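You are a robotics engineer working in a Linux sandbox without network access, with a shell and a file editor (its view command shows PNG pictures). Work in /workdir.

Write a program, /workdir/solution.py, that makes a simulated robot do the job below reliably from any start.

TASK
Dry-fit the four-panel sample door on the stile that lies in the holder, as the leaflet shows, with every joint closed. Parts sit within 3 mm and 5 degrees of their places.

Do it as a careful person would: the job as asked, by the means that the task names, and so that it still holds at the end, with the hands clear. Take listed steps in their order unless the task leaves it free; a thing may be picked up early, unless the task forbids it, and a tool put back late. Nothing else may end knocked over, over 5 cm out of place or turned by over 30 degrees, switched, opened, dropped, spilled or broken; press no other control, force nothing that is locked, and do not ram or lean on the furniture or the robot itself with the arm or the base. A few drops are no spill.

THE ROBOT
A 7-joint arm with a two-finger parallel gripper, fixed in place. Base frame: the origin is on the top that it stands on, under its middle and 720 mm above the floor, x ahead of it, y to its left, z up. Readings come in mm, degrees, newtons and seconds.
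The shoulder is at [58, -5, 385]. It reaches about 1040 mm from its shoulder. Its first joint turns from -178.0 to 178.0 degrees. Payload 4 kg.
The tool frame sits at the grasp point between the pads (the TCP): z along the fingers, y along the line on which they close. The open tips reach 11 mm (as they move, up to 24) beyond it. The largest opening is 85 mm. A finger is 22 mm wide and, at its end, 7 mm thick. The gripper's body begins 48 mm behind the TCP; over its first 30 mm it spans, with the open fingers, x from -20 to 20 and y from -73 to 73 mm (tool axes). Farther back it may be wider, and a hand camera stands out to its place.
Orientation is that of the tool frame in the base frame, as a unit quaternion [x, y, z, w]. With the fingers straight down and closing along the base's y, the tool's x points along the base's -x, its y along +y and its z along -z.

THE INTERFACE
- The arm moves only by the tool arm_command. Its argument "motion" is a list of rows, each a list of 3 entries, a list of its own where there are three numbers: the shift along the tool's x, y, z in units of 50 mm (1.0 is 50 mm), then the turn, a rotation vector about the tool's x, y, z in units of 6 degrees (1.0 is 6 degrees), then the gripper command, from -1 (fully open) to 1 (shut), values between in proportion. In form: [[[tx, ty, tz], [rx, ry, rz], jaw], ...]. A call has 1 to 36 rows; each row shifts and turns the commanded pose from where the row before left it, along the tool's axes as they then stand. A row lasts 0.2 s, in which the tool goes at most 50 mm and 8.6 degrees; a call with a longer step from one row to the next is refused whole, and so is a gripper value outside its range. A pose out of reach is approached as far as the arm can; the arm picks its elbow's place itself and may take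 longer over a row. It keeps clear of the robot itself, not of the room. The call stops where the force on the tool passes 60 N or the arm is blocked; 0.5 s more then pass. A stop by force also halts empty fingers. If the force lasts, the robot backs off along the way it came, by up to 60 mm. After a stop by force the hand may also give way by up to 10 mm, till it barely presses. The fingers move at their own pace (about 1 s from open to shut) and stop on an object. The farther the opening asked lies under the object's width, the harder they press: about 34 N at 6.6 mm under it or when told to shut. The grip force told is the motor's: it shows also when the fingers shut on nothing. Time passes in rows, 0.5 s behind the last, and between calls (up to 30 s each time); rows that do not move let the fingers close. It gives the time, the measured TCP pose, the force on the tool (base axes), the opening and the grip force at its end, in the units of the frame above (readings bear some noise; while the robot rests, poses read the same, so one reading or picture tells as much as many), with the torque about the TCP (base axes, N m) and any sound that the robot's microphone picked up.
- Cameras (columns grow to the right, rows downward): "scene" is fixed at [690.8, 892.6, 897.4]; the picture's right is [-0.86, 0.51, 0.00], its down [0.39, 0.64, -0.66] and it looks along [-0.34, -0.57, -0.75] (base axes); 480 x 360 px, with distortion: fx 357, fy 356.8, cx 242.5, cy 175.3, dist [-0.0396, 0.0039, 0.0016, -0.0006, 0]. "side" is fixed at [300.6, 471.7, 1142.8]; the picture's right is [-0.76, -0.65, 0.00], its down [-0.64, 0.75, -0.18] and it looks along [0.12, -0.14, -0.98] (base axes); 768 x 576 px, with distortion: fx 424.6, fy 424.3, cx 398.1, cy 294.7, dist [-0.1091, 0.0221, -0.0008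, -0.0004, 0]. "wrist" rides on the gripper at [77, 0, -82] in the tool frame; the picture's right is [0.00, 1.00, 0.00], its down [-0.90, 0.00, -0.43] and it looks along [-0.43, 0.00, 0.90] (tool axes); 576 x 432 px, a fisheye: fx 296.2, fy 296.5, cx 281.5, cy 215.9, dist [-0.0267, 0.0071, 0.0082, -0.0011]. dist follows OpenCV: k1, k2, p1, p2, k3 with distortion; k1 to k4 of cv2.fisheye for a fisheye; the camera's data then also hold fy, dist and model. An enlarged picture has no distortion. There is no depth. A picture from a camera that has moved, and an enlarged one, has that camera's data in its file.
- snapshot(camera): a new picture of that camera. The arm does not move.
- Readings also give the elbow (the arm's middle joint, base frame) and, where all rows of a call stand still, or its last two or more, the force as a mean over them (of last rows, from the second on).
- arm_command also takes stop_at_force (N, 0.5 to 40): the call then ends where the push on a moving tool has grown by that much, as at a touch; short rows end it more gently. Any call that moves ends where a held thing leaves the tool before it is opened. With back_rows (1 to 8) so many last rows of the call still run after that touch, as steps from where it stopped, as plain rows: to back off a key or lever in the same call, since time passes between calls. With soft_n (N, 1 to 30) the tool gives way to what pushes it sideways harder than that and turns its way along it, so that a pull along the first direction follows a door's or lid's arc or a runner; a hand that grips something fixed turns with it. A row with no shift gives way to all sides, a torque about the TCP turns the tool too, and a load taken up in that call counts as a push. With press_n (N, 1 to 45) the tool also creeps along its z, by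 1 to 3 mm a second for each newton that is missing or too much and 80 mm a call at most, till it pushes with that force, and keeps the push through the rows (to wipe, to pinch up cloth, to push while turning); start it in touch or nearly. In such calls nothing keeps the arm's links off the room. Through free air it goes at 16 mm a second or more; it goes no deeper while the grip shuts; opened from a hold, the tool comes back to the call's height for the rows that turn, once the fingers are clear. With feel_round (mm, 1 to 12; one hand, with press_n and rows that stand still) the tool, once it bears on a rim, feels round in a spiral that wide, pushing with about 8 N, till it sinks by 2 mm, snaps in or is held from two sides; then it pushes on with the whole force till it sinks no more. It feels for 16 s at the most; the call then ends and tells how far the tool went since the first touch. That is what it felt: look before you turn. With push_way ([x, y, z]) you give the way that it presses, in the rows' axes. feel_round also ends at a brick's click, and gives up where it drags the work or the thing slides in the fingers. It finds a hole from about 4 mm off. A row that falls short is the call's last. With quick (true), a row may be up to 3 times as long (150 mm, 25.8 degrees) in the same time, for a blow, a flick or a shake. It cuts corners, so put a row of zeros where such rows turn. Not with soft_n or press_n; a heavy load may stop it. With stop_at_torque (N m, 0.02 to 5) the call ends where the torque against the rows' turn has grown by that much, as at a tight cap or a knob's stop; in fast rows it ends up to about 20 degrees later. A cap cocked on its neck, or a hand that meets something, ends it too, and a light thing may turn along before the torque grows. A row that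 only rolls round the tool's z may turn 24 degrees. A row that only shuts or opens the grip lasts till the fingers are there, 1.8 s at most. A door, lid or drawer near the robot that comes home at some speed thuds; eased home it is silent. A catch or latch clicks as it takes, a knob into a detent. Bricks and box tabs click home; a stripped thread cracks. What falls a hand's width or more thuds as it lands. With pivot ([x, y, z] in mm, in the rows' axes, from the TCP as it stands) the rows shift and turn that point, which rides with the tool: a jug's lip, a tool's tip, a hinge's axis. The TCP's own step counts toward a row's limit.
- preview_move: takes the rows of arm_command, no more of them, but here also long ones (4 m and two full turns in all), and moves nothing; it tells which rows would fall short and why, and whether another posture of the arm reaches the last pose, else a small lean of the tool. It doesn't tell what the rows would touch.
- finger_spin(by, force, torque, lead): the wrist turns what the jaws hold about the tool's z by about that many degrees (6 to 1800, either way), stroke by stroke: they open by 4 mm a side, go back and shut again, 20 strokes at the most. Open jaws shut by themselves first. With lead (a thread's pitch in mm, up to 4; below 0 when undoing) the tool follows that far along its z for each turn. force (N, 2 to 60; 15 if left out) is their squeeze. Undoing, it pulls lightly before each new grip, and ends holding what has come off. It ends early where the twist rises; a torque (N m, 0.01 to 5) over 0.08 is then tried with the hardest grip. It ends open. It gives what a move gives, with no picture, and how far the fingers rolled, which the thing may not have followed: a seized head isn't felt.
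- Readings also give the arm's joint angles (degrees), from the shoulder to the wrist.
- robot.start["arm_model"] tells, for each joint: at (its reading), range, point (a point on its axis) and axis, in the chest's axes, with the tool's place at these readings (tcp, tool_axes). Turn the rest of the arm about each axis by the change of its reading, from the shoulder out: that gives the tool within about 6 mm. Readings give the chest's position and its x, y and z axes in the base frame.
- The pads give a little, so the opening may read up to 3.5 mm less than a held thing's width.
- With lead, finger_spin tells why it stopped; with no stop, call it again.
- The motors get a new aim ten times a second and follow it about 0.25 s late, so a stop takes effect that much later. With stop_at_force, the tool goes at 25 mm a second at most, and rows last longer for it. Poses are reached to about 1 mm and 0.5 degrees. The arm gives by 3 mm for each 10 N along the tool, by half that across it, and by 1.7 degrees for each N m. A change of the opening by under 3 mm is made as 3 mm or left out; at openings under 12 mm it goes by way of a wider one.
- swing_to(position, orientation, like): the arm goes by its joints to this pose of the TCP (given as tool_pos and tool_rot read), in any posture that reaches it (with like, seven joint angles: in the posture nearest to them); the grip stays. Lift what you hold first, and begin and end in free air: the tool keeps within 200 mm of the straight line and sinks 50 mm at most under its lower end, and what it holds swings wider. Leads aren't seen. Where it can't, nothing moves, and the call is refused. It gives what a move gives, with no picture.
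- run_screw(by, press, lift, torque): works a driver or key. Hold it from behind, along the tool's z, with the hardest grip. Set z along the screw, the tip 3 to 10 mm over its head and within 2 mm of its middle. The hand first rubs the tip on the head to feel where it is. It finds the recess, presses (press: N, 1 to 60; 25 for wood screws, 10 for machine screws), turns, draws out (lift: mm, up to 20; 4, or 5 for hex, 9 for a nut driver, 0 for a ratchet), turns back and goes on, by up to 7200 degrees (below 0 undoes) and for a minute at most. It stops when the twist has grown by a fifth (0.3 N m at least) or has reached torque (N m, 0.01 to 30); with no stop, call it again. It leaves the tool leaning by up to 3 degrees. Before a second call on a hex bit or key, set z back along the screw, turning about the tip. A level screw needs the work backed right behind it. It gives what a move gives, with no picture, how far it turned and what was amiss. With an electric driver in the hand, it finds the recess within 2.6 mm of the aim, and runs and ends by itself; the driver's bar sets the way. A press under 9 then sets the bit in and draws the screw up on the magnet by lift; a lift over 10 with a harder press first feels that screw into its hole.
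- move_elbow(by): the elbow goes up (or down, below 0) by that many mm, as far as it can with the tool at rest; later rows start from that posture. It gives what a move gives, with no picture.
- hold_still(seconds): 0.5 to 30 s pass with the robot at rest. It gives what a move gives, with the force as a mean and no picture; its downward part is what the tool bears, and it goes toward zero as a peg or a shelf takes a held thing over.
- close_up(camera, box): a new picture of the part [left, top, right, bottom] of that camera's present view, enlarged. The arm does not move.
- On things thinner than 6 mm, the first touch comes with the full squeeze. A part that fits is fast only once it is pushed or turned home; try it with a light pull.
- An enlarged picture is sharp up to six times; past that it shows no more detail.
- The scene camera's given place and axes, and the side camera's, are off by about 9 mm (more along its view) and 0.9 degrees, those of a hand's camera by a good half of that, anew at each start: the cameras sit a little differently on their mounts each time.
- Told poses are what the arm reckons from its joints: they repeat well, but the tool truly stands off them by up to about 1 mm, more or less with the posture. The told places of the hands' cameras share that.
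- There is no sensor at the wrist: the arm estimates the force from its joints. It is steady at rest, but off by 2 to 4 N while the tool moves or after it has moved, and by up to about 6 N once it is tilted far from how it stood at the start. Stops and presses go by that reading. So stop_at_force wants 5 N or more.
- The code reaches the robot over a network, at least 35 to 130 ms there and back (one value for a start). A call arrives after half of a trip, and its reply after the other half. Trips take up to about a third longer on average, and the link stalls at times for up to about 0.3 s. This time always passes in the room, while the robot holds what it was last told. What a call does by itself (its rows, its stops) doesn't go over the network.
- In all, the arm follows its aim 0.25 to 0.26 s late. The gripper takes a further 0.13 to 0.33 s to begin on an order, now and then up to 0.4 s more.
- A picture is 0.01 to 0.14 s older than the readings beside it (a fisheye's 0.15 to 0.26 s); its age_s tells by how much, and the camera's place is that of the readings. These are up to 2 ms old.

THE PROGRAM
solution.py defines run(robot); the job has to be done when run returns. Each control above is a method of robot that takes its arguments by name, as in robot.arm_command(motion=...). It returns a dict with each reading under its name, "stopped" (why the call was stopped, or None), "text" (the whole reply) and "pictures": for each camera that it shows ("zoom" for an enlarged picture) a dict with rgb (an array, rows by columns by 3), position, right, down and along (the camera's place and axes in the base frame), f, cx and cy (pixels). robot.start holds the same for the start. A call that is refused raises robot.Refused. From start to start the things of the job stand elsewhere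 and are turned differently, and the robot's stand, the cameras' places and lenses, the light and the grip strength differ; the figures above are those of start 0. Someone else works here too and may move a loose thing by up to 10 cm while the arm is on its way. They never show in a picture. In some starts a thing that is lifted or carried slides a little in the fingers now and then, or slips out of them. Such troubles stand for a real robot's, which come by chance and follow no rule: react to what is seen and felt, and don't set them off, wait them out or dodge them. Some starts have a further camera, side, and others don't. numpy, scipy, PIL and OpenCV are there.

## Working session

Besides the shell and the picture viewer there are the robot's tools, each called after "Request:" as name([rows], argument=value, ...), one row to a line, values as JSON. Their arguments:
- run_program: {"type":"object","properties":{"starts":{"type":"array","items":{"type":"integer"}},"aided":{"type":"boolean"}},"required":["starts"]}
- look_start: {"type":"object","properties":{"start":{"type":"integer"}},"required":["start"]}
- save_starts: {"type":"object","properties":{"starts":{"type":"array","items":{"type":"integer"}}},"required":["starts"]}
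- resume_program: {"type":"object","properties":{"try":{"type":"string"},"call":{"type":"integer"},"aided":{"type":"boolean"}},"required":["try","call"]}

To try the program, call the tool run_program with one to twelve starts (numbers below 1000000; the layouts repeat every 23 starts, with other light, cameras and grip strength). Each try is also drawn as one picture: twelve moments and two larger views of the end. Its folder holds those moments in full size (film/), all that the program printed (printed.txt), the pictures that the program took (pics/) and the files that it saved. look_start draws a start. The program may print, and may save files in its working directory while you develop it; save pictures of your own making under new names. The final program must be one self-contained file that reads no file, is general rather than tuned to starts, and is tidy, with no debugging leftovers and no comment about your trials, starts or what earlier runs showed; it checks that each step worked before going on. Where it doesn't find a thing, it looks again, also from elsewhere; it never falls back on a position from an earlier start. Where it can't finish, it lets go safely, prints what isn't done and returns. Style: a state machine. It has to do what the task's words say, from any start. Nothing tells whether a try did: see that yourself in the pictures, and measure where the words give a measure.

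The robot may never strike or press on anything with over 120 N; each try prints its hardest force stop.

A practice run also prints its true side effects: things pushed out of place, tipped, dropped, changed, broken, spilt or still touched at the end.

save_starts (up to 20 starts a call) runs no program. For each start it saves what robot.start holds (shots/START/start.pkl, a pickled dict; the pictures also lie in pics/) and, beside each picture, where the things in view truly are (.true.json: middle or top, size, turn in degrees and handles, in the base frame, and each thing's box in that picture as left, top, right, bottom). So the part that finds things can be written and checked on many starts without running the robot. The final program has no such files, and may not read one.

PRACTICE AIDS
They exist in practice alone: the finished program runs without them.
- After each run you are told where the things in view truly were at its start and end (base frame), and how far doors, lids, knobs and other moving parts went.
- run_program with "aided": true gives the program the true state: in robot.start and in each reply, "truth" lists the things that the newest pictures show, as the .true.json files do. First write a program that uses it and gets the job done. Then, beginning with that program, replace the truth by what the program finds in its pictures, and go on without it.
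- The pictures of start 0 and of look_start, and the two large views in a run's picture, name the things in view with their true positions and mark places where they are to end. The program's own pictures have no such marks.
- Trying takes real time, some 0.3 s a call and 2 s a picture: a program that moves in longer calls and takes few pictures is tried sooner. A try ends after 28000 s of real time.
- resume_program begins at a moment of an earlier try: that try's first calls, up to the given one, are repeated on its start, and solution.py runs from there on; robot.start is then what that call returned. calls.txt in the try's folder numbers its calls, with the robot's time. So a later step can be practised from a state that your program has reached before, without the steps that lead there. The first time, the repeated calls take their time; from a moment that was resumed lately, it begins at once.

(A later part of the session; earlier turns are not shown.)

```bash
cd /workdir; cat src/c_survey.py src/d_arm.py src/e_bench.py
```

```text
# ----------------------------------------------------------------------------
# Survey: finding things on the bench without a guess
# ----------------------------------------------------------------------------

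class Survey:
    """Pictures laid flat onto level planes, in which the top outlines of things are sought."""

    CELL = 3.0
    BINS = 12

    def __init__(self, views, middle=(250, 0), half=900):
        self.views = views
        self.origin = np.asarray(middle[:2], float) - half
        steps = np.arange(0, 2 * half, self.CELL)
        self.grid = np.stack(np.meshgrid(steps, steps), -1) + self.origin
        self.planes = {}
        self.bench, self.bare = self.find_bench()

    def flatten(self, view, z):
        """The picture as it falls on the plane at height z, and where that is valid."""
        points = np.dstack([self.grid, np.full(self.grid.shape[:2], z)])
        pixels = view.project(points)
        cells = np.clip(pixels, 0, view.size - 1).astype(int)
        valid = view.shows(pixels) & view.clear()[cells[..., 1], cells[..., 0]]
        return view.sample(pixels, 0.7), valid

    def find_bench(self):
        """The cells within the bench top, and those where its green shows."""
        bare = np.zeros(self.grid.shape[:2], bool)
        for view in self.views:
            flat, valid = self.flatten(view, 0.0)
            bare |= valid & is_green(flat)
        bare = cv2.morphologyEx(bare.astype(np.uint8), cv2.MORPH_OPEN, np.ones((3, 3)))
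        _, labels, stats, _ = cv2.connectedComponentsWithStats(bare)
        large = np.isin(labels, 1 + np.flatnonzero(stats[1:, cv2.CC_STAT_AREA] > 400))
        bench = np.zeros_like(bare)
        if large.any():
            cv2.fillConvexPoly(bench, cv2.convexHull(cv2.findNonZero(large.astype(np.uint8))), 1)
        return cv2.dilate(bench, np.ones((21, 21))) > 0, bare > 0

    def edges(self, z):
        """For each direction of a normal, how plainly the pictures show an edge at this height."""
        if z not in self.planes:
            angles = np.pi * np.arange(self.BINS) / self.BINS
            total = np.zeros((self.BINS, *self.grid.shape[:2]), np.float32)
            count = np.zeros(self.grid.shape[:2], np.float32)
            for view in self.views:
                flat, valid = self.flatten(view, z)
                gx, gy = (cv2.Sobel(flat, cv2.CV_32F, *axis) / 8 for axis in ((1, 0), (0, 1)))
                xx, xy, yy = (gx * gx).sum(2), (gx * gy).sum(2), (gy * gy).sum(2)
                strength = np.sqrt(xx + yy)
                strength = valid * strength / (strength + 12) / (xx + yy + 1e-3)
                for k, angle in enumerate(angles):
                    agree = (xx - yy) * float(np.cos(2 * angle)) + 2 * xy * float(np.sin(2 * angle))
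                    total[k] += np.maximum(agree * strength, 0)
                count += valid
            total /= np.maximum(count, 1)
            self.planes[z] = np.stack([cv2.GaussianBlur(t, (0, 0), 0.8) for t in total])
        return self.planes[z]

    def cells(self, points):
        return np.rint((np.asarray(points)[..., :2] - self.origin) / self.CELL).astype(int)

    def claim(self, shape, pose):
        """Leave the room that a known thing takes out of further searches."""
        taken = np.zeros(self.bare.shape, np.uint8)
        cv2.fillConvexPoly(taken, cv2.convexHull(self.cells(apply(pose, shape.corners()))), 1)
        self.bench = self.bench & (taken == 0)

    def stands_free(self, shape, pose):
        """Whether the bench shows round most of a place, and not within it."""
        rim = np.array([(x, y, 0) for x in np.linspace(-1, 1, 9) for y in (-1, 1)] + [(-1, 0, 0), (1, 0, 0)])
        shares = []
        for points in (rim * (shape.high + 9), rim * (shape.high - 7)):
            columns, rows = np.clip(self.cells(apply(pose, points)), 0, len(self.bare) - 1).T
            shares.append(self.bare[rows, columns].mean())
        return shares[0] > 0.4 and shares[1] < 0.3

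    def candidates(self, outline, count=4):
        """The likeliest places, as (score, pose on the bench), of an outline of (z, length, width, x, y)."""
        height, width = self.bare.shape
        spots = np.flatnonzero(self.bench & ~self.bare)
        if not len(spots):
            return []
        sides = []
        for z, length, across, x, y in outline:
            for axis, (run, gap) in enumerate(((length, across), (across, length))):
                marks = np.linspace(-0.45, 0.45, int(np.clip(run / 14, 3, 14))) * run
                points = np.array(list(itertools.product(marks, (-gap / 2, gap / 2))))
                sides.append((z, axis, (points[:, ::-1] if axis else points) + (x, y)))
        yaws = np.arange(0, 180, 1.5 if outline[0][1] > 300 else 3.0)
        best, best_yaw = np.zeros(len(spots)), np.zeros(len(spots))
        for yaw in yaws:
            sums, weights = np.zeros((2, len(spots)), np.float32), np.zeros(2)
            for z, axis, points in sides:
                normal = round((yaw + 90 * (1 - axis)) * self.BINS / 180) % self.BINS
                plane = self.edges(z)[normal].ravel()
                steps = np.rint(points @ spin(z=yaw)[:2, :2].T / self.CELL).astype(int) @ (1, width)
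                for step in steps:
                    sums[axis] += plane.take(spots + step, mode="clip")
                weights[axis] += len(steps)
            score = np.sqrt(sums[0] * sums[1] / weights.prod())
            best_yaw[score > best] = yaw
            best = np.maximum(best, score)
        places, found = self.grid.reshape(-1, 2)[spots], []
        for _ in range(count):
            k = best.argmax()
            found.append((float(best[k]), shift(*places[k]) @ spin(z=best_yaw[k])))
            best[norm(places - places[k]) < 15] = 0
        return found


def is_green(rgb):
    red, green, blue = np.moveaxis(rgb, -1, 0)
    return (green > 1.12 * red + 2) & (green > 0.98 * blue)


HOLDER_OUTLINE = ([(STILE_TOP, STILE_LENGTH, THICK, 0, 0), (12, 470, 100, 0, 0)]
                  + [(36, 22, 67, s * 224, 0) for s in (-1, 1)]
                  + [(36, 89, 67, s * 145.5, 0) for s in (-1, 1)])
STILE_OUTLINE = [(STILE_HEIGHT, STILE_LENGTH, THICK, 0, 0)]
MUNTIN_OUTLINE = {bay: [(MUNTIN_HEIGHT, width - 2, THICK, 0, 0)] for bay, width in BAY_WIDTH.items()}
BLOCK_OUTLINE = [(34, 100, 270, 0, 0)]
STAND_OUTLINE = [(12, 130, 220, 0, 0)] + [(20, 130, 23, 0, y) for y in (-90, -30, 30, 90)]


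# ----------------------------------------------------------------------------
# The arm: reach, moves and pictures
# ----------------------------------------------------------------------------

class Trouble(Exception):
    """A step did not work out."""


class Arm:
    """The robot, with the pose that it was last told (aim) and the pose that it reads (pose)."""

    FULL_OPENING = 85.0

    def __init__(self, robot):
        self.robot = robot
        model = robot.start["arm_model"]
        shoulder, elbow, wrist = (np.array(model["point"][i]) for i in (1, 3, 5))
        self.shoulder = np.array([*model["point"][0][:2], shoulder[2]]) + robot.start["chest position"]
        self.links = norm(np.array([elbow - shoulder, wrist - elbow, model["tcp"] - wrist]))
        self.limits = np.array(model["range"])
        self.jaw = -1.0
        self.mount = np.eye(4)
        self.read(robot.start)
        self.aim = self.pose
        self.wrist_lens = View(robot.start["pictures"]["wrist"])
        self.camera = inverse(self.pose) @ self.wrist_lens.told

    def read(self, reply):
        self.reply = reply
        self.pose = pose_of(reply["tool_pos"], np.degrees(Rotation.from_quat(reply["tool_rot"]).as_rotvec()))
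        self.force = np.array(reply.get("mean force", reply["wrist_force"]), float)
        self.opening = reply["gripper_width"]
        self.stopped = reply.get("stopped")

    # -- reach

    def posture(self, tool):
        """Joint angles for a tool pose with the elbow up, and the room left to the joint limits."""
        upper, fore, hand = self.links
        x, y, z = tool[:3, 3] - hand * tool[:3, 2] - self.shoulder
        cosine = (x * x + y * y + z * z - upper ** 2 - fore ** 2) / (2 * upper * fore)
        elbow = np.arccos(np.clip(cosine, -1, 1))
        base = np.arctan2(y, x)
        lift = np.arctan2(np.hypot(x, y), z) - np.arctan2(fore * np.sin(elbow), upper + fore * np.cos(elbow))
        base, lift, elbow = np.degrees([base, lift, elbow])
        rest = (spin(y=-lift - elbow) @ spin(z=-base) @ tool @ spin(z=180))[:3, :3]
        roll, pitch, turn = np.degrees([np.arctan2(rest[1, 2], rest[0, 2]), np.arccos(np.clip(rest[2, 2], -1, 1)),
                                        np.arctan2(rest[2, 1], -rest[2, 0])])
        if abs(roll) > 120:
            roll, pitch, turn = wrap(roll + 180), -pitch, wrap(turn + 180)
        joints = np.array([base, lift, 0, elbow, -roll, pitch, -turn])
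        room = np.minimum(joints - self.limits[:, 0], self.limits[:, 1] - joints)
        room[3] = min(2.5 * (self.limits[3, 1] - elbow), elbow - 22)
        return joints, float(room.min())

    def room(self, *tools):
        return min(self.posture(tool)[1] for tool in tools)

    def bearing(self, point):
        return float(np.degrees(np.arctan2(*(np.asarray(point)[:2] - self.shoulder[:2])[::-1])))

    def arc(self, goal):
        """Poses from here to the goal, in which the wrist goes round the base and never winds up."""
        def polar(tool, roll):
            wrist = tool[:3, 3] - self.links[2] * tool[:3, 2]
            bearing = self.bearing(wrist)
            yaw = np.degrees(np.arctan2(tool[0, 1], -tool[1, 1]))
            tilt = between(hand_down(yaw), tool)[3:]
            return np.r_[bearing, norm(wrist[:2] - self.shoulder[:2]), tool[2, 3],
                         roll + wrap(yaw - bearing - roll), tilt]

        start, end = polar(self.aim, self.reply["joint angles"][6]), polar(goal, self.posture(goal)[0][6])
        count = int(np.ceil(max(np.abs(end - start)[[0, 3]].max() / 8, 1)))
        poses = []
        for bearing, radius, z, yaw, *tilt in np.linspace(start, end, count + 1)[1:]:
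            tool = hand_down(bearing + yaw) @ spin(*tilt)
            tool[:3, 3] = self.shoulder + radius * spin(z=bearing)[:3, 0] + self.links[2] * tool[:3, 2]
            tool[2, 3] = z
            poses.append(tool)
        return poses

    def looking_at(self, point, yaw, lean, distance, ahead=0.0):
        """The tool pose that has the point this far from the camera, so many degrees above its axis."""
        tool = hand_down(yaw, lean)
        sight = apply(tool @ self.camera @ spin(x=ahead), (0, 0, distance))
        return shift(*(point - sight)) @ tool

    # -- moves

    def follow(self, poses, step=30.0, turn=6.0, rest=1, **options):
        """Go through the poses in straight rows; False if a call was stopped on the way."""
        rows, last = [], self.aim
        for goal in poses:
            start, twist = last, between(last, goal)
            count = int(np.ceil(max(norm(twist[:3]) / step, norm(twist[3:]) / turn, 1e-6)))
            for k in range(1, count + 1):
                pose = start @ from_twist(twist * k / count)
                rows.append((between(last, pose), pose))
                last = pose
        rows += [(np.zeros(6), last)] * rest
        for first in range(0, len(rows), 36):
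            batch = rows[first:first + 36]
            motion = [[(t[:3] / 50).tolist(), (t[3:] / 6).tolist(), self.jaw] for t, _ in batch]
            self.read(self.robot.arm_command(motion=motion, **options))
            self.aim = batch[-1][1]
            error = between(self.aim, self.pose)
            if self.stopped or norm(error[:3]) > 15 or norm(error[3:]) > 5:
                self.aim = self.pose
                return False
        return True

    def move(self, *poses, **options):
        """Go through free air; being stopped is trouble."""
        if not self.follow(poses, **options):
            raise Trouble(f"the arm stopped short: {self.stopped}")
        error = between(self.aim, self.pose)
        drift = np.r_[0.3 * error[:3] if norm(error[:3]) < 1.2 else 0.8 * error[:3],
                      error[3:] * (norm(error[3:]) > 0.8)]
        self.aim = self.aim @ from_twist(drift)

    def swing(self, goal):
        """Go by the joints, into the elbow-up posture."""
        try:
            self.read(self.robot.swing_to(position=goal[:3, 3].tolist(),
                                          orientation=Rotation.from_matrix(goal[:3, :3]).as_quat().tolist(),
                                          like=self.posture(goal)[0].tolist()))
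        except self.robot.Refused as refusal:
            raise Trouble(f"no way to swing the arm: {refusal}") from None
        self.aim = self.pose if self.stopped else goal
        if self.stopped:
            raise Trouble(f"the arm stopped short: {self.stopped}")

    def grip(self, opening):
        self.jaw = float(np.clip(1 - 2 * opening / self.FULL_OPENING, -1, 1))
        self.follow([], rest=4)

    # -- pictures

    def snapshot(self):
        return self.wrist_view(self.robot.snapshot(camera="wrist"), "wrist")

    def close_up(self, points, margin=8.0):
        """An enlarged picture of the hand camera that holds these points."""
        lens = self.wrist_lens
        lens.pose = self.pose @ self.camera @ self.mount
        box = frame_around(lens, points, margin)
        return self.wrist_view(self.robot.close_up(camera="wrist", box=box), "zoom")

    def wrist_view(self, reply, name):
        view = View(reply["pictures"][name], self.mount)
        view.blockers = [(hand_shape(round(self.opening), with_camera=False), self.pose, 1.0)]
        return view


def frame_around(view, points, margin):
    """A box for close_up around the points, no smaller than the camera can enlarge sharply."""
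    pixels = view.project(np.asarray(points, float))
    pixels = np.clip(pixels[pixels[:, 0] > -1e3], 0, view.size - 1)
    if not len(pixels):
        return [0, 0, *view.size.tolist()]
    low, high = pixels.min(0) - margin, pixels.max(0) + margin
    half = np.minimum(np.maximum((high - low) / 2, view.size[0] / 12), view.size / 2)
    middle = np.clip((low + high) / 2, half, view.size - half)
    return np.r_[middle - half, middle + half].round().tolist()


# ----------------------------------------------------------------------------
# The parts of the door and where things are on the bench
# ----------------------------------------------------------------------------

class Part:
    """A piece of the door, with its seat in the frame of the stile in the holder."""

    def __init__(self, step, kind, size, shape, x, z):
        self.step, self.kind, self.size, self.shape = step, kind, size, shape
        self.name = f"{size} {kind} (step {step})"
        self.seat = shift(x, 0, z)
        self.reversible = kind in ("panel", "muntin") or size == "lock"
        self.closing_axis = 0 if kind == "rail" else 1
        self.width = 2 * shape.high[self.closing_axis]
        self.gates = self.find_gates()
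        self.pose = None
        self.fitted = False

    def find_gates(self):
        """The heights over its seat at which it has to find an opening."""
        if self.kind in ("rail", "stile"):
            return [TENON, TENON - GROOVE_DEPTH]
        shoulder = STILE_HEIGHT / 2 + RAIL - self.seat[2, 3] - self.shape.low[2]
        return [shoulder + TENON, shoulder] + [shoulder - GROOVE_DEPTH] * (self.kind == "muntin")

    def grips(self):
        """Ways to hold it, the best first, as poses of the tool in the part's frame."""
        if self.kind == "rail":
            return [shift(z=RAIL / 2 - 12) @ hand_down(side, lean)
                    for lean in (-28, -18, -8, 4) for side in (-90, 90)]
        ways = [(0, 0), (10, 0), (20, 0), (30, 0)]
        if self.step == 3:
            ways = {"short": [(15, 31), (15, 24), (10, 24), (20, 24), (20, 10), (28, 10)],
                    "long": [(25, 38), (30, 45), (20, 24), (10, 24)]}[self.size]
        tips = self.shape.high[2] - {"panel": 32, "muntin": 19, "stile": 27}[self.kind]
        return [spin(z=side) @ shift(x, 0, tips) @ hand_down(0, lean) @ shift(z=-finger_reach(self.width))
                for lean, x in ways for side in (0, 180)]


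def door_parts():
    """The parts in the order of the leaflet's steps."""
    floor = STILE_HEIGHT / 2 - GROOVE_DEPTH
    core = MUNTIN_HEIGHT - 2 * GROOVE_DEPTH
    parts = [Part(2, "rail", name, RAILS[name], x, (STILE_HEIGHT + RAIL) / 2) for name, x in RAIL_PLACE.items()]
    for step, kind, shapes, z in ((3, "panel", PANELS, floor + PANEL_HEIGHT / 2),
                                  (4, "muntin", MUNTINS, floor + PANEL_HEIGHT + core / 2),
                                  (5, "panel", PANELS, floor + core + 1.5 * PANEL_HEIGHT)):
        parts += [Part(step, kind, bay, shapes[bay], x, z) for bay, x in BAY_PLACE.items()]
    return parts + [Part(6, "stile", "top", LOOSE_STILE, 0, STILE_HEIGHT + RAIL)]


class Bench:
    """What is known of the things on the bench."""

    ON_BENCH = (4, 4, 1.5, 0.2, 0.2, 2)

    def __init__(self):
        self.parts = door_parts()
        self.door = None
        self.racks = {}

    def things(self, *without):
        """Shapes and poses of all that is known."""
        known = [(STILE, self.door), (HOLDER, at_height(self.door, 0))] + list(self.racks.items())
        known += [(p.shape, p.pose) for p in self.parts if p.pose is not None and p not in without]
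        return [thing for thing in known if not any(thing[0] is shape for shape in without)]

    def near(self, point, *without, within=260):
        return [(shape, pose) for shape, pose in self.things(*without)
                if shape.distance(apply(inverse(pose), [point]))[0] < within]

    def loose(self, kind=None):
        return [p for p in self.parts if not p.fitted and kind in (None, p.kind)]

    def find_door(self, views, middle):
        """Find the stile in the holder, and which way round it lies."""
        for _, holder in Survey(views, middle, 400).candidates(HOLDER_OUTLINE, 3):
            fits = [Fit([view], STILE, raised(holder, STILE_TOP - STILE_HEIGHT / 2), (6, 6, 5, 0.5, 0.5, 1),
                        [(HOLDER, holder)]) for view in views]
            fits = [fit for fit in fits if fit.score > 0.85 and fit.count > 300]
            darker = sum(mortise_contrast(fit.views[0], fit.pose) for fit in fits)
            if abs(darker) > 20:
                x, y, _ = np.mean([fit.pose[:3, 3] for fit in fits], 0)
                self.door = shift(x, y, STILE_TOP - STILE_HEIGHT / 2) @ spin(z=yaw_of(holder) + 180 * (darker < 0))
                return True
        return False

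    def find_loose_parts(self, views):
        """Find every part that is not yet in the door; those that don't show are left without a pose."""
        for part in self.loose():
            part.pose = None
        self.racks = {}
        survey = Survey(views, self.door[:3, 3], 700)
        survey.claim(HOLDER, self.door)
        for kind, rack, outline, slots, z in (("rail", BLOCK, BLOCK_OUTLINE, (-100, 0, 100), 104),
                                              ("panel", STAND, STAND_OUTLINE, (-90, -30, 30, 90), 47.25)):
            pose = self.best_place(survey, rack, [p for _, p in survey.candidates(outline, 3)], 0.6)
            if pose is not None:
                self.racks[rack] = pose
                self.share_out(views, self.loose(kind), [pose @ shift(0, y, z) for y in slots])
        for part in self.loose("stile") + self.loose("muntin")[::-1]:
            height = 2 * part.shape.high[2]
            outline = STILE_OUTLINE if part.kind == "stile" else MUNTIN_OUTLINE[part.size]
            places = [raised(p, height / 2) for _, p in survey.candidates(outline, 12)
                      if survey.stands_free(part.shape, p)]
            part.pose = self.best_place(survey, part.shape, places[:4], 0.75)

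    def best_place(self, survey, shape, places, least):
        fits = [Fit(survey.views, shape, pose, self.ON_BENCH, self.near(pose[:3, 3])) for pose in places]
        best = max(fits, key=lambda fit: fit.score + fit.support[:2].min(), default=None)
        note("place", [(round(f.score, 2), f.support[:2].round(2)) for f in fits])
        if best is None or best.score < least:
            return None
        survey.claim(shape, best.pose)
        return best.pose

    def share_out(self, views, parts, slots):
        """Tell which of the parts stands in which slot of a rack."""
        if not parts:
            return
        fits = {shape: [Fit(views, shape, slot, (1.5, 1.5, 1, 0.7, 0.7, 0.7), self.near(slot[:3, 3]))
                        for slot in slots] for shape in {part.shape for part in parts}}
        scores = np.array([[(fit.score + fit.support[0]) / 2 for fit in fits[part.shape]] for part in parts])
        note("slots", scores.round(2).tolist())
        for i, j in zip(*linear_sum_assignment(-scores)):
            if scores[i, j] > 0.5:
                parts[i].pose = fits[parts[i].shape][j].pose


def mortise_contrast(view, stile):
    """How much darker the groove is where only this way round would have mortises."""
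    x = np.r_[np.linspace(-166, -152, 6), np.linspace(-28, -4, 10)]
    points = [apply(stile, np.column_stack([side * x, 0 * x, 0 * x + 12])) for side in (1, -1)]
    seen = view.sees(points[0], []) & view.sees(points[1], [])
    if not seen.any():
        return 0.0
    mortise, groove = (view.sample(view.project(p[seen]), 0.7).mean() for p in points)
    return float(groove - mortise)
```

```bash
cd /workdir; cat src/f_job.py dev/note.py dev/lib.py
```

```text
# ----------------------------------------------------------------------------
# The job
# ----------------------------------------------------------------------------

State = enum.Enum("State", "FIND_DOOR CALIBRATE SURVEY CHOOSE APPROACH GRASP CARRY INSERT RELEASE "
                           "INSPECT PRESS CLEAR END")


class Job:
    """The state machine: each state is the method of that name and returns the next state."""

    CLEAR_HEIGHT = 250.0
    TOUCH = 10.0
    SEARCH = ((0, 0), (0, 0), (0.7, 0), (-0.7, 0), (0, 0.9), (0, -0.9))

    def __init__(self, robot):
        self.robot = robot
        self.arm = Arm(robot)
        self.bench = Bench()
        self.views = []
        self.part = None
        self.held = None
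        self.tries = collections.Counter()

    def run(self):
        state = State.FIND_DOOR
        while state is not State.END:
            note("==", state.name, self.part.name if self.part else "", self.arm.reply["t"])
            self.tries[state, self.part] += 1
            if self.tries[state, self.part] > 6:
                print("too many")
                return
            try:
                state = getattr(self, state.name.lower())()
            except Trouble as trouble:
                print("trouble", trouble)
                return

    # -- getting about

    def travel(self, goal, **options):
        """Go up, over everything on the bench and down to the goal."""
        def high(tool):
            lowest = apply(tool, np.vstack(hand_shape(round(self.arm.opening)).solids))[:, 2].min()
            if self.held is not None:
                lowest = min(lowest, apply(tool @ self.held, self.part.shape.corners())[:, 2].min())
            return raised(tool, max(0.0, self.CLEAR_HEIGHT - lowest))

        if high(self.arm.aim)[2, 3] > self.arm.aim[2, 3] + 1:
            self.arm.move(high(self.arm.aim), rest=0)
        self.arm.move(*self.arm.arc(high(goal)), goal, **options)

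    def overlook(self, point):
        """A picture of the bench round a point, from high up."""
        arm, yaw = self.arm, self.arm.bearing(point)
        middle = np.r_[point[:2], 0] + 40 * spin(z=yaw)[:3, 0]
        self.travel(max((arm.looking_at(middle, yaw, lean, 500, 25 - lean) for lean in (12, 20, 28)),
                        key=lambda tool: min(arm.room(tool), 10)), step=45)
        return arm.snapshot()

    def measure(self, views, shape, guess, spread, *without, pivot=(0, 0, 0)):
        """Fit a shape among the other things."""
        others = self.bench.near(guess[:3, 3], shape if shape is STILE else None, *without)
        fit = Fit(views, shape, guess, spread, others, pivot)
        note("   fit", between(guess, fit.pose).round(2), "sup", fit.support.round(2), "seen", fit.seen.round(),
             "score", round(fit.score, 2), fit=fit)
        return fit

    # -- states

    def find_door(self):
        fixed = [View(picture) for name, picture in self.robot.start["pictures"].items() if name == "scene"]
        for _, holder in Survey(fixed).candidates(HOLDER_OUTLINE, 3):
            self.views = [self.overlook(apply(holder, (x, 0, 0))) for x in (-120, 120)]
            if self.bench.find_door(self.views, holder[:3, 3]):
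                return State.CALIBRATE
        raise Trouble("the holder was not found")

    def calibrate(self):
        arm, bench = self.arm, self.bench
        sightings = []
        for x, turn, lean in ((180, -80, 10), (180, 0, 25), (180, 80, 10), (-170, 80, 10), (-170, 0, -15), (-170, -80, 10)):
            point = apply(bench.door, (x, 0, 20))
            yaw = arm.bearing(point) + turn
            tool = max((arm.looking_at(point, yaw, lean + extra, 330, 0) for extra in (0, -12, 12, -24)),
                       key=lambda tool: min(arm.room(tool), 8))
            self.travel(tool, step=45)
            view = arm.close_up(apply(bench.door, slab(90, 30, 0, 20, x)))
            fit = self.measure([view], STILE, bench.door, (5, 5, 5, 1, 1, 1), pivot=(x, 0, 20))
            if fit.score > 0.6:
                sightings.append((view, fit))
        arm.mount, bench.door, worst = calibrate(sightings, bench.door)
        note("mount", twist_of(arm.mount).round(2), "door", twist_of(bench.door).round(2), worst)
        return State.SURVEY

    def survey(self):
        views = [self.overlook(apply(self.bench.door, (x, -40, 0))) for x in (-380, -170, 0, 170, 380)]
        self.bench.find_loose_parts(views)
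        note([(p.name, None if p.pose is None else twist_of(p.pose).round(1).tolist()) for p in self.bench.parts])
        return State.CHOOSE

    def choose(self):
        loose = self.bench.loose()
        if not loose:
            return State.CLEAR
        due = [part for part in loose if part.step == loose[0].step]
        if any(part.pose is None for part in due):
            return State.SURVEY
        self.part = max(due, key=lambda part: norm(part.pose[:2, 3]) if part.kind == "rail" else 0)
        return State.APPROACH

    def plan(self):
        """Choose the grip, the way round in the seat and how far above it the hand must let go."""
        part, arm, bench = self.part, self.arm, self.bench
        self.opening = min(part.width + (24 if part.kind == "rail" else 16), 85)
        hand = hand_shape(round(self.opening))
        seat = bench.door @ part.seat
        around_pick, around_seat = bench.near(part.pose[:3, 3], part), bench.near(seat[:3, 3], part)
        options = []
        for rank, grip in enumerate(part.grips()):
            tool = part.pose @ grip
            room = arm.room(tool, raised(tool, 80), at_height(tool, 400))
            if room < 2 or clearance(hand, tool, around_pick) < 1:
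                continue
            for turned in (seat, seat @ spin(z=180))[:1 + part.reversible]:
                for drop in range(0, 44, 3) if part.step == 3 else (0,):
                    tool = raised(turned, drop) @ grip
                    least = min(room, arm.room(tool, raised(tool, 60)))
                    if least >= 2 and clearance(hand, tool, around_seat) > 3:
                        options.append((drop + 2 * (rank // 2) - 0.4 * min(least, 20), len(options), grip, turned, drop, least, rank))
                        break
        if not options:
            raise Trouble("no grip is within reach")
        _, _, self.grip, self.seat, self.drop, least, rank = min(options)
        note("plan rank", rank, "drop", self.drop, "room", round(least))

    def approach(self):
        part, arm = self.part, self.arm
        self.plan()
        arm.jaw = 1 - 2 * self.opening / 85
        above = raised(part.pose @ self.grip, 75)
        if part.kind != "rail":
            above = raised(above, 75 if part.kind != "stile" else 260)
            sight = apply(above @ arm.camera, (0, 0, 0)) - part.pose[:3, 3]
            above = shift(*(-0.7 * sight[:2])) @ above
        self.travel(above)
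        corners = apply(part.pose, part.shape.corners())
        fit = self.measure([arm.close_up(corners, 14)], part.shape, part.pose, (3, 3, 0.7, 0.5, 0.3, 1.5), part)
        if fit.score < 0.55:
            return State.SURVEY
        part.pose = fit.pose
        return State.GRASP

    def grasp(self):
        part, arm = self.part, self.arm
        tool = part.pose @ self.grip
        arm.move(at_height(tool, arm.aim[2, 3]), raised(tool, 60))
        fit = self.measure([arm.close_up(apply(part.pose, part.shape.corners()))], part.shape, part.pose,
                           (1, 1, 0.5, 0.3, 0.2, 0.5), part)
        part.pose = fit.pose
        tool = part.pose @ self.grip
        arm.move(raised(tool, 50), tool, step=10, stop_at_force=self.TOUCH)
        arm.grip(0)
        note("opening", arm.opening, "force", arm.force, "off", between(tool, arm.pose).round(2))
        if not part.width - 4.5 < arm.opening < part.width + 2:
            raise Trouble("the grip missed")
        self.held = inverse(arm.pose) @ part.pose
        self.look_in_hand()
        arm.move(raised(arm.aim, 35), step=5, stop_at_force=20)
        return State.CARRY

    def look_in_hand(self):
        """Find how the part sits in the fingers; tells how it has moved in them."""
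        part, arm = self.part, self.arm
        view = arm.close_up(apply(arm.pose @ self.held, part.shape.corners()), 14)
        tool = view.told @ inverse(arm.camera)
        spread = (0.6, 2, 3, 2, 0.5, 0.5) if part.kind == "rail" else (2, 0.6, 3, 0.8, 2, 0.4)
        fit = self.measure([view], part.shape, tool @ self.held, spread, part, pivot=self.grip[:3, 3])
        moved = between(fit.guess, fit.pose)
        part.pose, self.held = fit.pose, inverse(tool) @ fit.pose
        note("   in hand", twist_of(self.grip @ self.held).round(2))
        return moved

    def carry(self):
        part, arm, bench = self.part, self.arm, self.bench
        turn = spin(z=180 * (abs(between(bench.door @ part.seat, self.seat)[5]) > 90))
        self.travel(raised(self.seat, part.gates[0] + 22) @ inverse(self.held))
        self.look_in_hand()
        self.seat = (self.over_mortise() if part.kind == "rail" else self.between_rails()) @ turn
        return State.INSERT

    def over_mortise(self):
        """A rail's seat, as the stile shows it from here."""
        part, arm, bench = self.part, self.arm, self.bench
        x = part.seat[0, 3]
        view = arm.close_up(apply(bench.door, slab(part.width + 30, THICK, 10, 30, x)))
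        fit = self.measure([view], STILE, bench.door, (1, 1, 0.3, 0.1, 0.05, 0.3), pivot=(x, 0, 20))
        return fit.pose @ part.seat

    def between_rails(self):
        """The part's seat, as the tops of the rails give it."""
        part, arm, bench = self.part, self.arm, self.bench
        names = {"short": ("wide", "lock"), "long": ("lock", "narrow"), "top": ("wide", "lock", "narrow")}[part.size]
        hover, offsets = raised(self.seat, part.gates[0] + 22) @ inverse(self.held), []
        for rail in bench.parts[:3]:
            if rail.size in names:
                top = apply(rail.pose, (0, 0, 80))
                camera = hover @ arm.camera @ arm.mount
                rays = [camera[:3, :3] @ (side * 0.36, -0.12, 1) for side in (-1, 1)]
                tools = [shift(*(top - camera[:3, 3] - ray * (top[2] - camera[2, 3]) / ray[2])) @ hover for ray in rays]
                arm.move(max(tools, key=arm.room), rest=2)
                part.pose = arm.pose @ self.held
                view = arm.close_up(apply(rail.pose, slab(rail.width, THICK, 40, 94)))
                fit = self.measure([view], rail.shape, rail.pose, (1, 1, 0.3, 0.3, 0.3, 0.5), rail, pivot=(0, 0, 70))
                if fit.count > 30:
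                    offsets.append(apply(inverse(bench.door) @ fit.pose, (0, 0, 80)) - (rail.seat[0, 3], 0, 0))
                    offsets[-1][2] = rail.seat[0, 3]
        note("   rail tops", np.round(offsets, 2).tolist())
        dx, dy, x = np.array(offsets).T
        slope, middle = np.polyfit(x - part.seat[0, 3], dy, 1) if len(x) > 1 else (0, dy[0])
        return bench.door @ part.seat @ shift(dx.mean(), middle) @ spin(z=np.degrees(slope))

    def misfit(self):
        """The twist from the seat to the held part, taken at its lower edge."""
        foot = shift(z=self.part.shape.low[2])
        return between(self.seat @ foot, self.arm.pose @ self.held @ foot)

    def square_up(self):
        """Bring the held part over its seat and turn it till it is square to it."""
        part, arm = self.part, self.arm
        arm.move(raised(self.seat, part.gates[0] + 8) @ inverse(self.held), rest=2)
        slack = np.minimum(np.degrees(0.3 / part.shape.high[0]), 0.4) * np.array([0, 1.5, 1]) + (0.5, 0, 0)
        for count in range(14):
            turn = self.misfit()[3:]
            if (np.abs(turn) < slack * (1 + count / 14)).all():
                break
            about = arm.pose @ self.held
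            arm.follow([about @ spin(*(-0.5 * turn)) @ inverse(about) @ arm.aim], rest=2)
        note("   square", count, self.misfit().round(2))

    def nudge(self, down):
        """Go down a little, steering to the line over the seat; tells whether the part bears on something."""
        arm = self.arm
        aside = self.seat[:3, :2] @ (self.aside - self.misfit()[:2])
        arm.follow([shift(*(0.5 * aside - (0, 0, down))) @ arm.aim], step=5, rest=3)
        load = arm.force[2] - np.median(self.loads[-5:] or arm.force[2])
        note("      nudge", self.misfit()[:3].round(2), arm.force.round(1), round(load, 1))
        if load < 1.8:
            self.loads.append(arm.force[2])
        return load >= 1.8

    def sink(self, height, step):
        """Lower the part to this height over its seat; False if it comes to bear on something."""
        touches = 0
        while touches < 2 and (touches or self.misfit()[2] > height + 0.6):
            down = 1.2 if touches else min(step, self.misfit()[2] - height)
            touches = touches + 1 if self.nudge(down) else 0
        return not touches

    def insert(self):
        part, arm = self.part, self.arm
        self.square_up()
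        self.loads = []
        self.aside = np.array(self.SEARCH[(self.tries[State.INSERT, part] - 1) % len(self.SEARCH)])
        entered = True
        for gate in part.gates:
            entered = entered and self.sink(gate + 6, 6) and self.sink(gate + 1.5, 2)
            for _ in range(8):
                if not entered or norm(self.misfit()[:2] - self.aside) < 0.35:
                    break
                self.nudge(0.2)
            entered = entered and self.sink(gate - 4, 2.5)
        if entered and part.kind != "rail":
            entered = abs(self.look_in_hand()[4]) < 1.2
        if not entered:
            note("BLOCKED at", self.misfit().round(2))
            arm.follow([raised(arm.aim, part.gates[0] + 8 - self.misfit()[2])], step=4)
            return State.CARRY
        self.aside = self.misfit()[:2]
        if self.sink(max(self.drop, 6), 8) and not self.drop:
            arm.follow([raised(arm.aim, -self.misfit()[2] - 4)], step=3, stop_at_force=self.TOUCH)
        note("seated at", self.misfit().round(2), arm.force)
        return State.RELEASE

    def release(self):
        part, arm = self.part, self.arm
        arm.grip(self.opening)
        self.held, part.fitted, part.pose = None, True, self.bench.door @ part.seat
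        arm.move(raised(arm.aim, 60), step=10)
        return State.INSPECT

    def inspect(self):
        part, arm, bench = self.part, self.arm, self.bench
        seat = bench.door @ part.seat
        yaw = yaw_of(seat) - 90
        self.travel(max((arm.looking_at(seat[:3, 3], yaw + side, lean, 330, 10) for lean in (-30, -20) for side in (0, 180)),
                        key=lambda tool: min(arm.room(tool), 10)))
        fit = self.measure([arm.close_up(apply(seat, part.shape.corners()), 14)], part.shape, seat, (1, 0.5, 4, 0.4, 1, 0.3), part)
        part.pose = fit.pose
        return State.CHOOSE

    def clear(self):
        self.travel(raised(self.arm.aim, 60))
        return State.END


def run(robot):
    Job(robot).run()


_n=[0]
np.set_printoptions(precision=2,suppress=True,linewidth=200)
def note(*a,fit=None):
    if fit is not None:
        _n[0]+=1; a=a+('#%d'%_n[0],)
        ims=[]
        for view in fit.views:
            im=view.rgb.astype(np.uint8).copy()
            p=Probe(view,fit.shape,fit.pose,fit.others,4)
            if len(p.index):
                off,w=p.match(np.zeros(6),1.0)
                for uv,ww in zip(p.pixels,w): cv2.circle(im,tuple(np.rint(uv).astype(int)),1,(0,0,255) if ww>0.2 else (255,0,0),-1)
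            ims.append(cv2.copyMakeBorder(im,0,max(0,600-im.shape[0]),0,0,cv2.BORDER_CONSTANT)[:600])
        cv2.imwrite('fit%03d.jpg'%_n[0],np.hstack(ims)[...,::-1])
    print(*a)
import sys,json,glob,os,time,pickle
import numpy as np, cv2
from PIL import Image
np.set_printoptions(precision=2,suppress=True,linewidth=170)
for f in sorted(glob.glob('/workdir/src/[a-z]_*.py')): exec(compile(open(f).read(),f,'exec'),globals())
def load(path):
    path=path.replace('.png','')
    d=json.load(open(path+'.json')); d['rgb']=np.array(Image.open(path+'.png').convert('RGB')); return d
def draw(view,items,name=None,scale=1):
    im=cv2.resize(view.rgb.astype(np.uint8),None,fx=scale,fy=scale,interpolation=cv2.INTER_CUBIC)
    for k,(shape,pose) in enumerate(items):
        p=Probe(view,shape,pose,[o for j,o in enumerate(items) if j!=k],4)
        if not len(p.index): continue
        off,w=p.match(np.zeros(6),1.0)
        for uv,ww in zip(p.pixels,w):
            cv2.circle(im,tuple(np.rint((uv+.5)*scale-.5).astype(int)),1,(0,0,255) if ww>0.2 else (255,0,0),-1)
    if name: Image.fromarray(im).save(name)
    return im
def mont(ims,cols,name='/tmp/a.png'):
    h=max(m.shape[0] for m in ims);w=max(m.shape[1] for m in ims)
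    W=np.zeros((h*((len(ims)+cols-1)//cols),w*cols,3),np.uint8)
    for i,m in enumerate(ims): W[(i//cols)*h:(i//cols)*h+m.shape[0],(i%cols)*w:(i%cols)*w+m.shape[1]]=m
    Image.fromarray(W).save(name)
def lines(view,shape,pose,others=()):
    p=Probe(view,shape,pose,others,9); off,w=p.match(np.zeros(6),4.0)
    for l in np.unique(shape.lines[p.index]):
        m=(shape.lines[p.index]==l)&(w>0.25)
        if m.sum()<2: continue
        P=shape.points[p.index][m]; t=shape.tangents[p.index][m][0]; s=p.slopes[m,:3].mean(0)
        print('  pt',P.mean(0),'t',t.argmax(),'n',m.sum(),'px %.2f'%np.median(off[m]),'slope',s,'mm',np.where(np.abs(s)>0.4*np.abs(s).max(),np.median(off[m])/np.where(np.abs(s)>1e-6,s,1),np.nan),'w %.2f'%w[m].mean())
def note(*a): print(*a)
```

```bash
cd /workdir; ls runs; ls runs/015_start*/ | head -50; ls start0/pics pics; nproc; free -g
```

```text
002_start0
003_start0
004_start0
005_start0
006_start0
007_start0
008_start0
009_start0
009_start1
009_start10
009_start11
009_start2
009_start3
009_start4
009_start5
009_start6
009_start7
009_start8
009_start9
010_start0
011_start0
012_start0
013_start0
014_start0
015_start1
015_start2
015_start3
runs/015_start1/:
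calls.txt
film
film.png
fit001.jpg
fit002.jpg
fit003.jpg
fit004.jpg
fit005.jpg
fit006.jpg
fit007.jpg
fit008.jpg
fit009.jpg
fit010.jpg
fit011.jpg
fit012.jpg
fit013.jpg
fit014.jpg
fit015.jpg
fit016.jpg
fit017.jpg
fit018.jpg
fit019.jpg
fit020.jpg
fit021.jpg
fit022.jpg
fit023.jpg
fit024.jpg
fit025.jpg
fit026.jpg
fit027.jpg
fit028.jpg
fit029.jpg
fit030.jpg
fit031.jpg
fit032.jpg
fit033.jpg
fit034.jpg
fit035.jpg
fit036.jpg
fit037.jpg
fit038.jpg
fit039.jpg
fit040.jpg
fit041.jpg
fit042.jpg
fit043.jpg
fit044.jpg
fit045.jpg
fit046.jpg
pics:

start0/pics:
000_scene.json
000_scene.png
000_side.json
000_side.png
000_wrist.json
000_wrist.png
2
               total        used        free      shared  buff/cache   available
Mem:               3           0           3           0           0           3
Swap:              0           0           0
```

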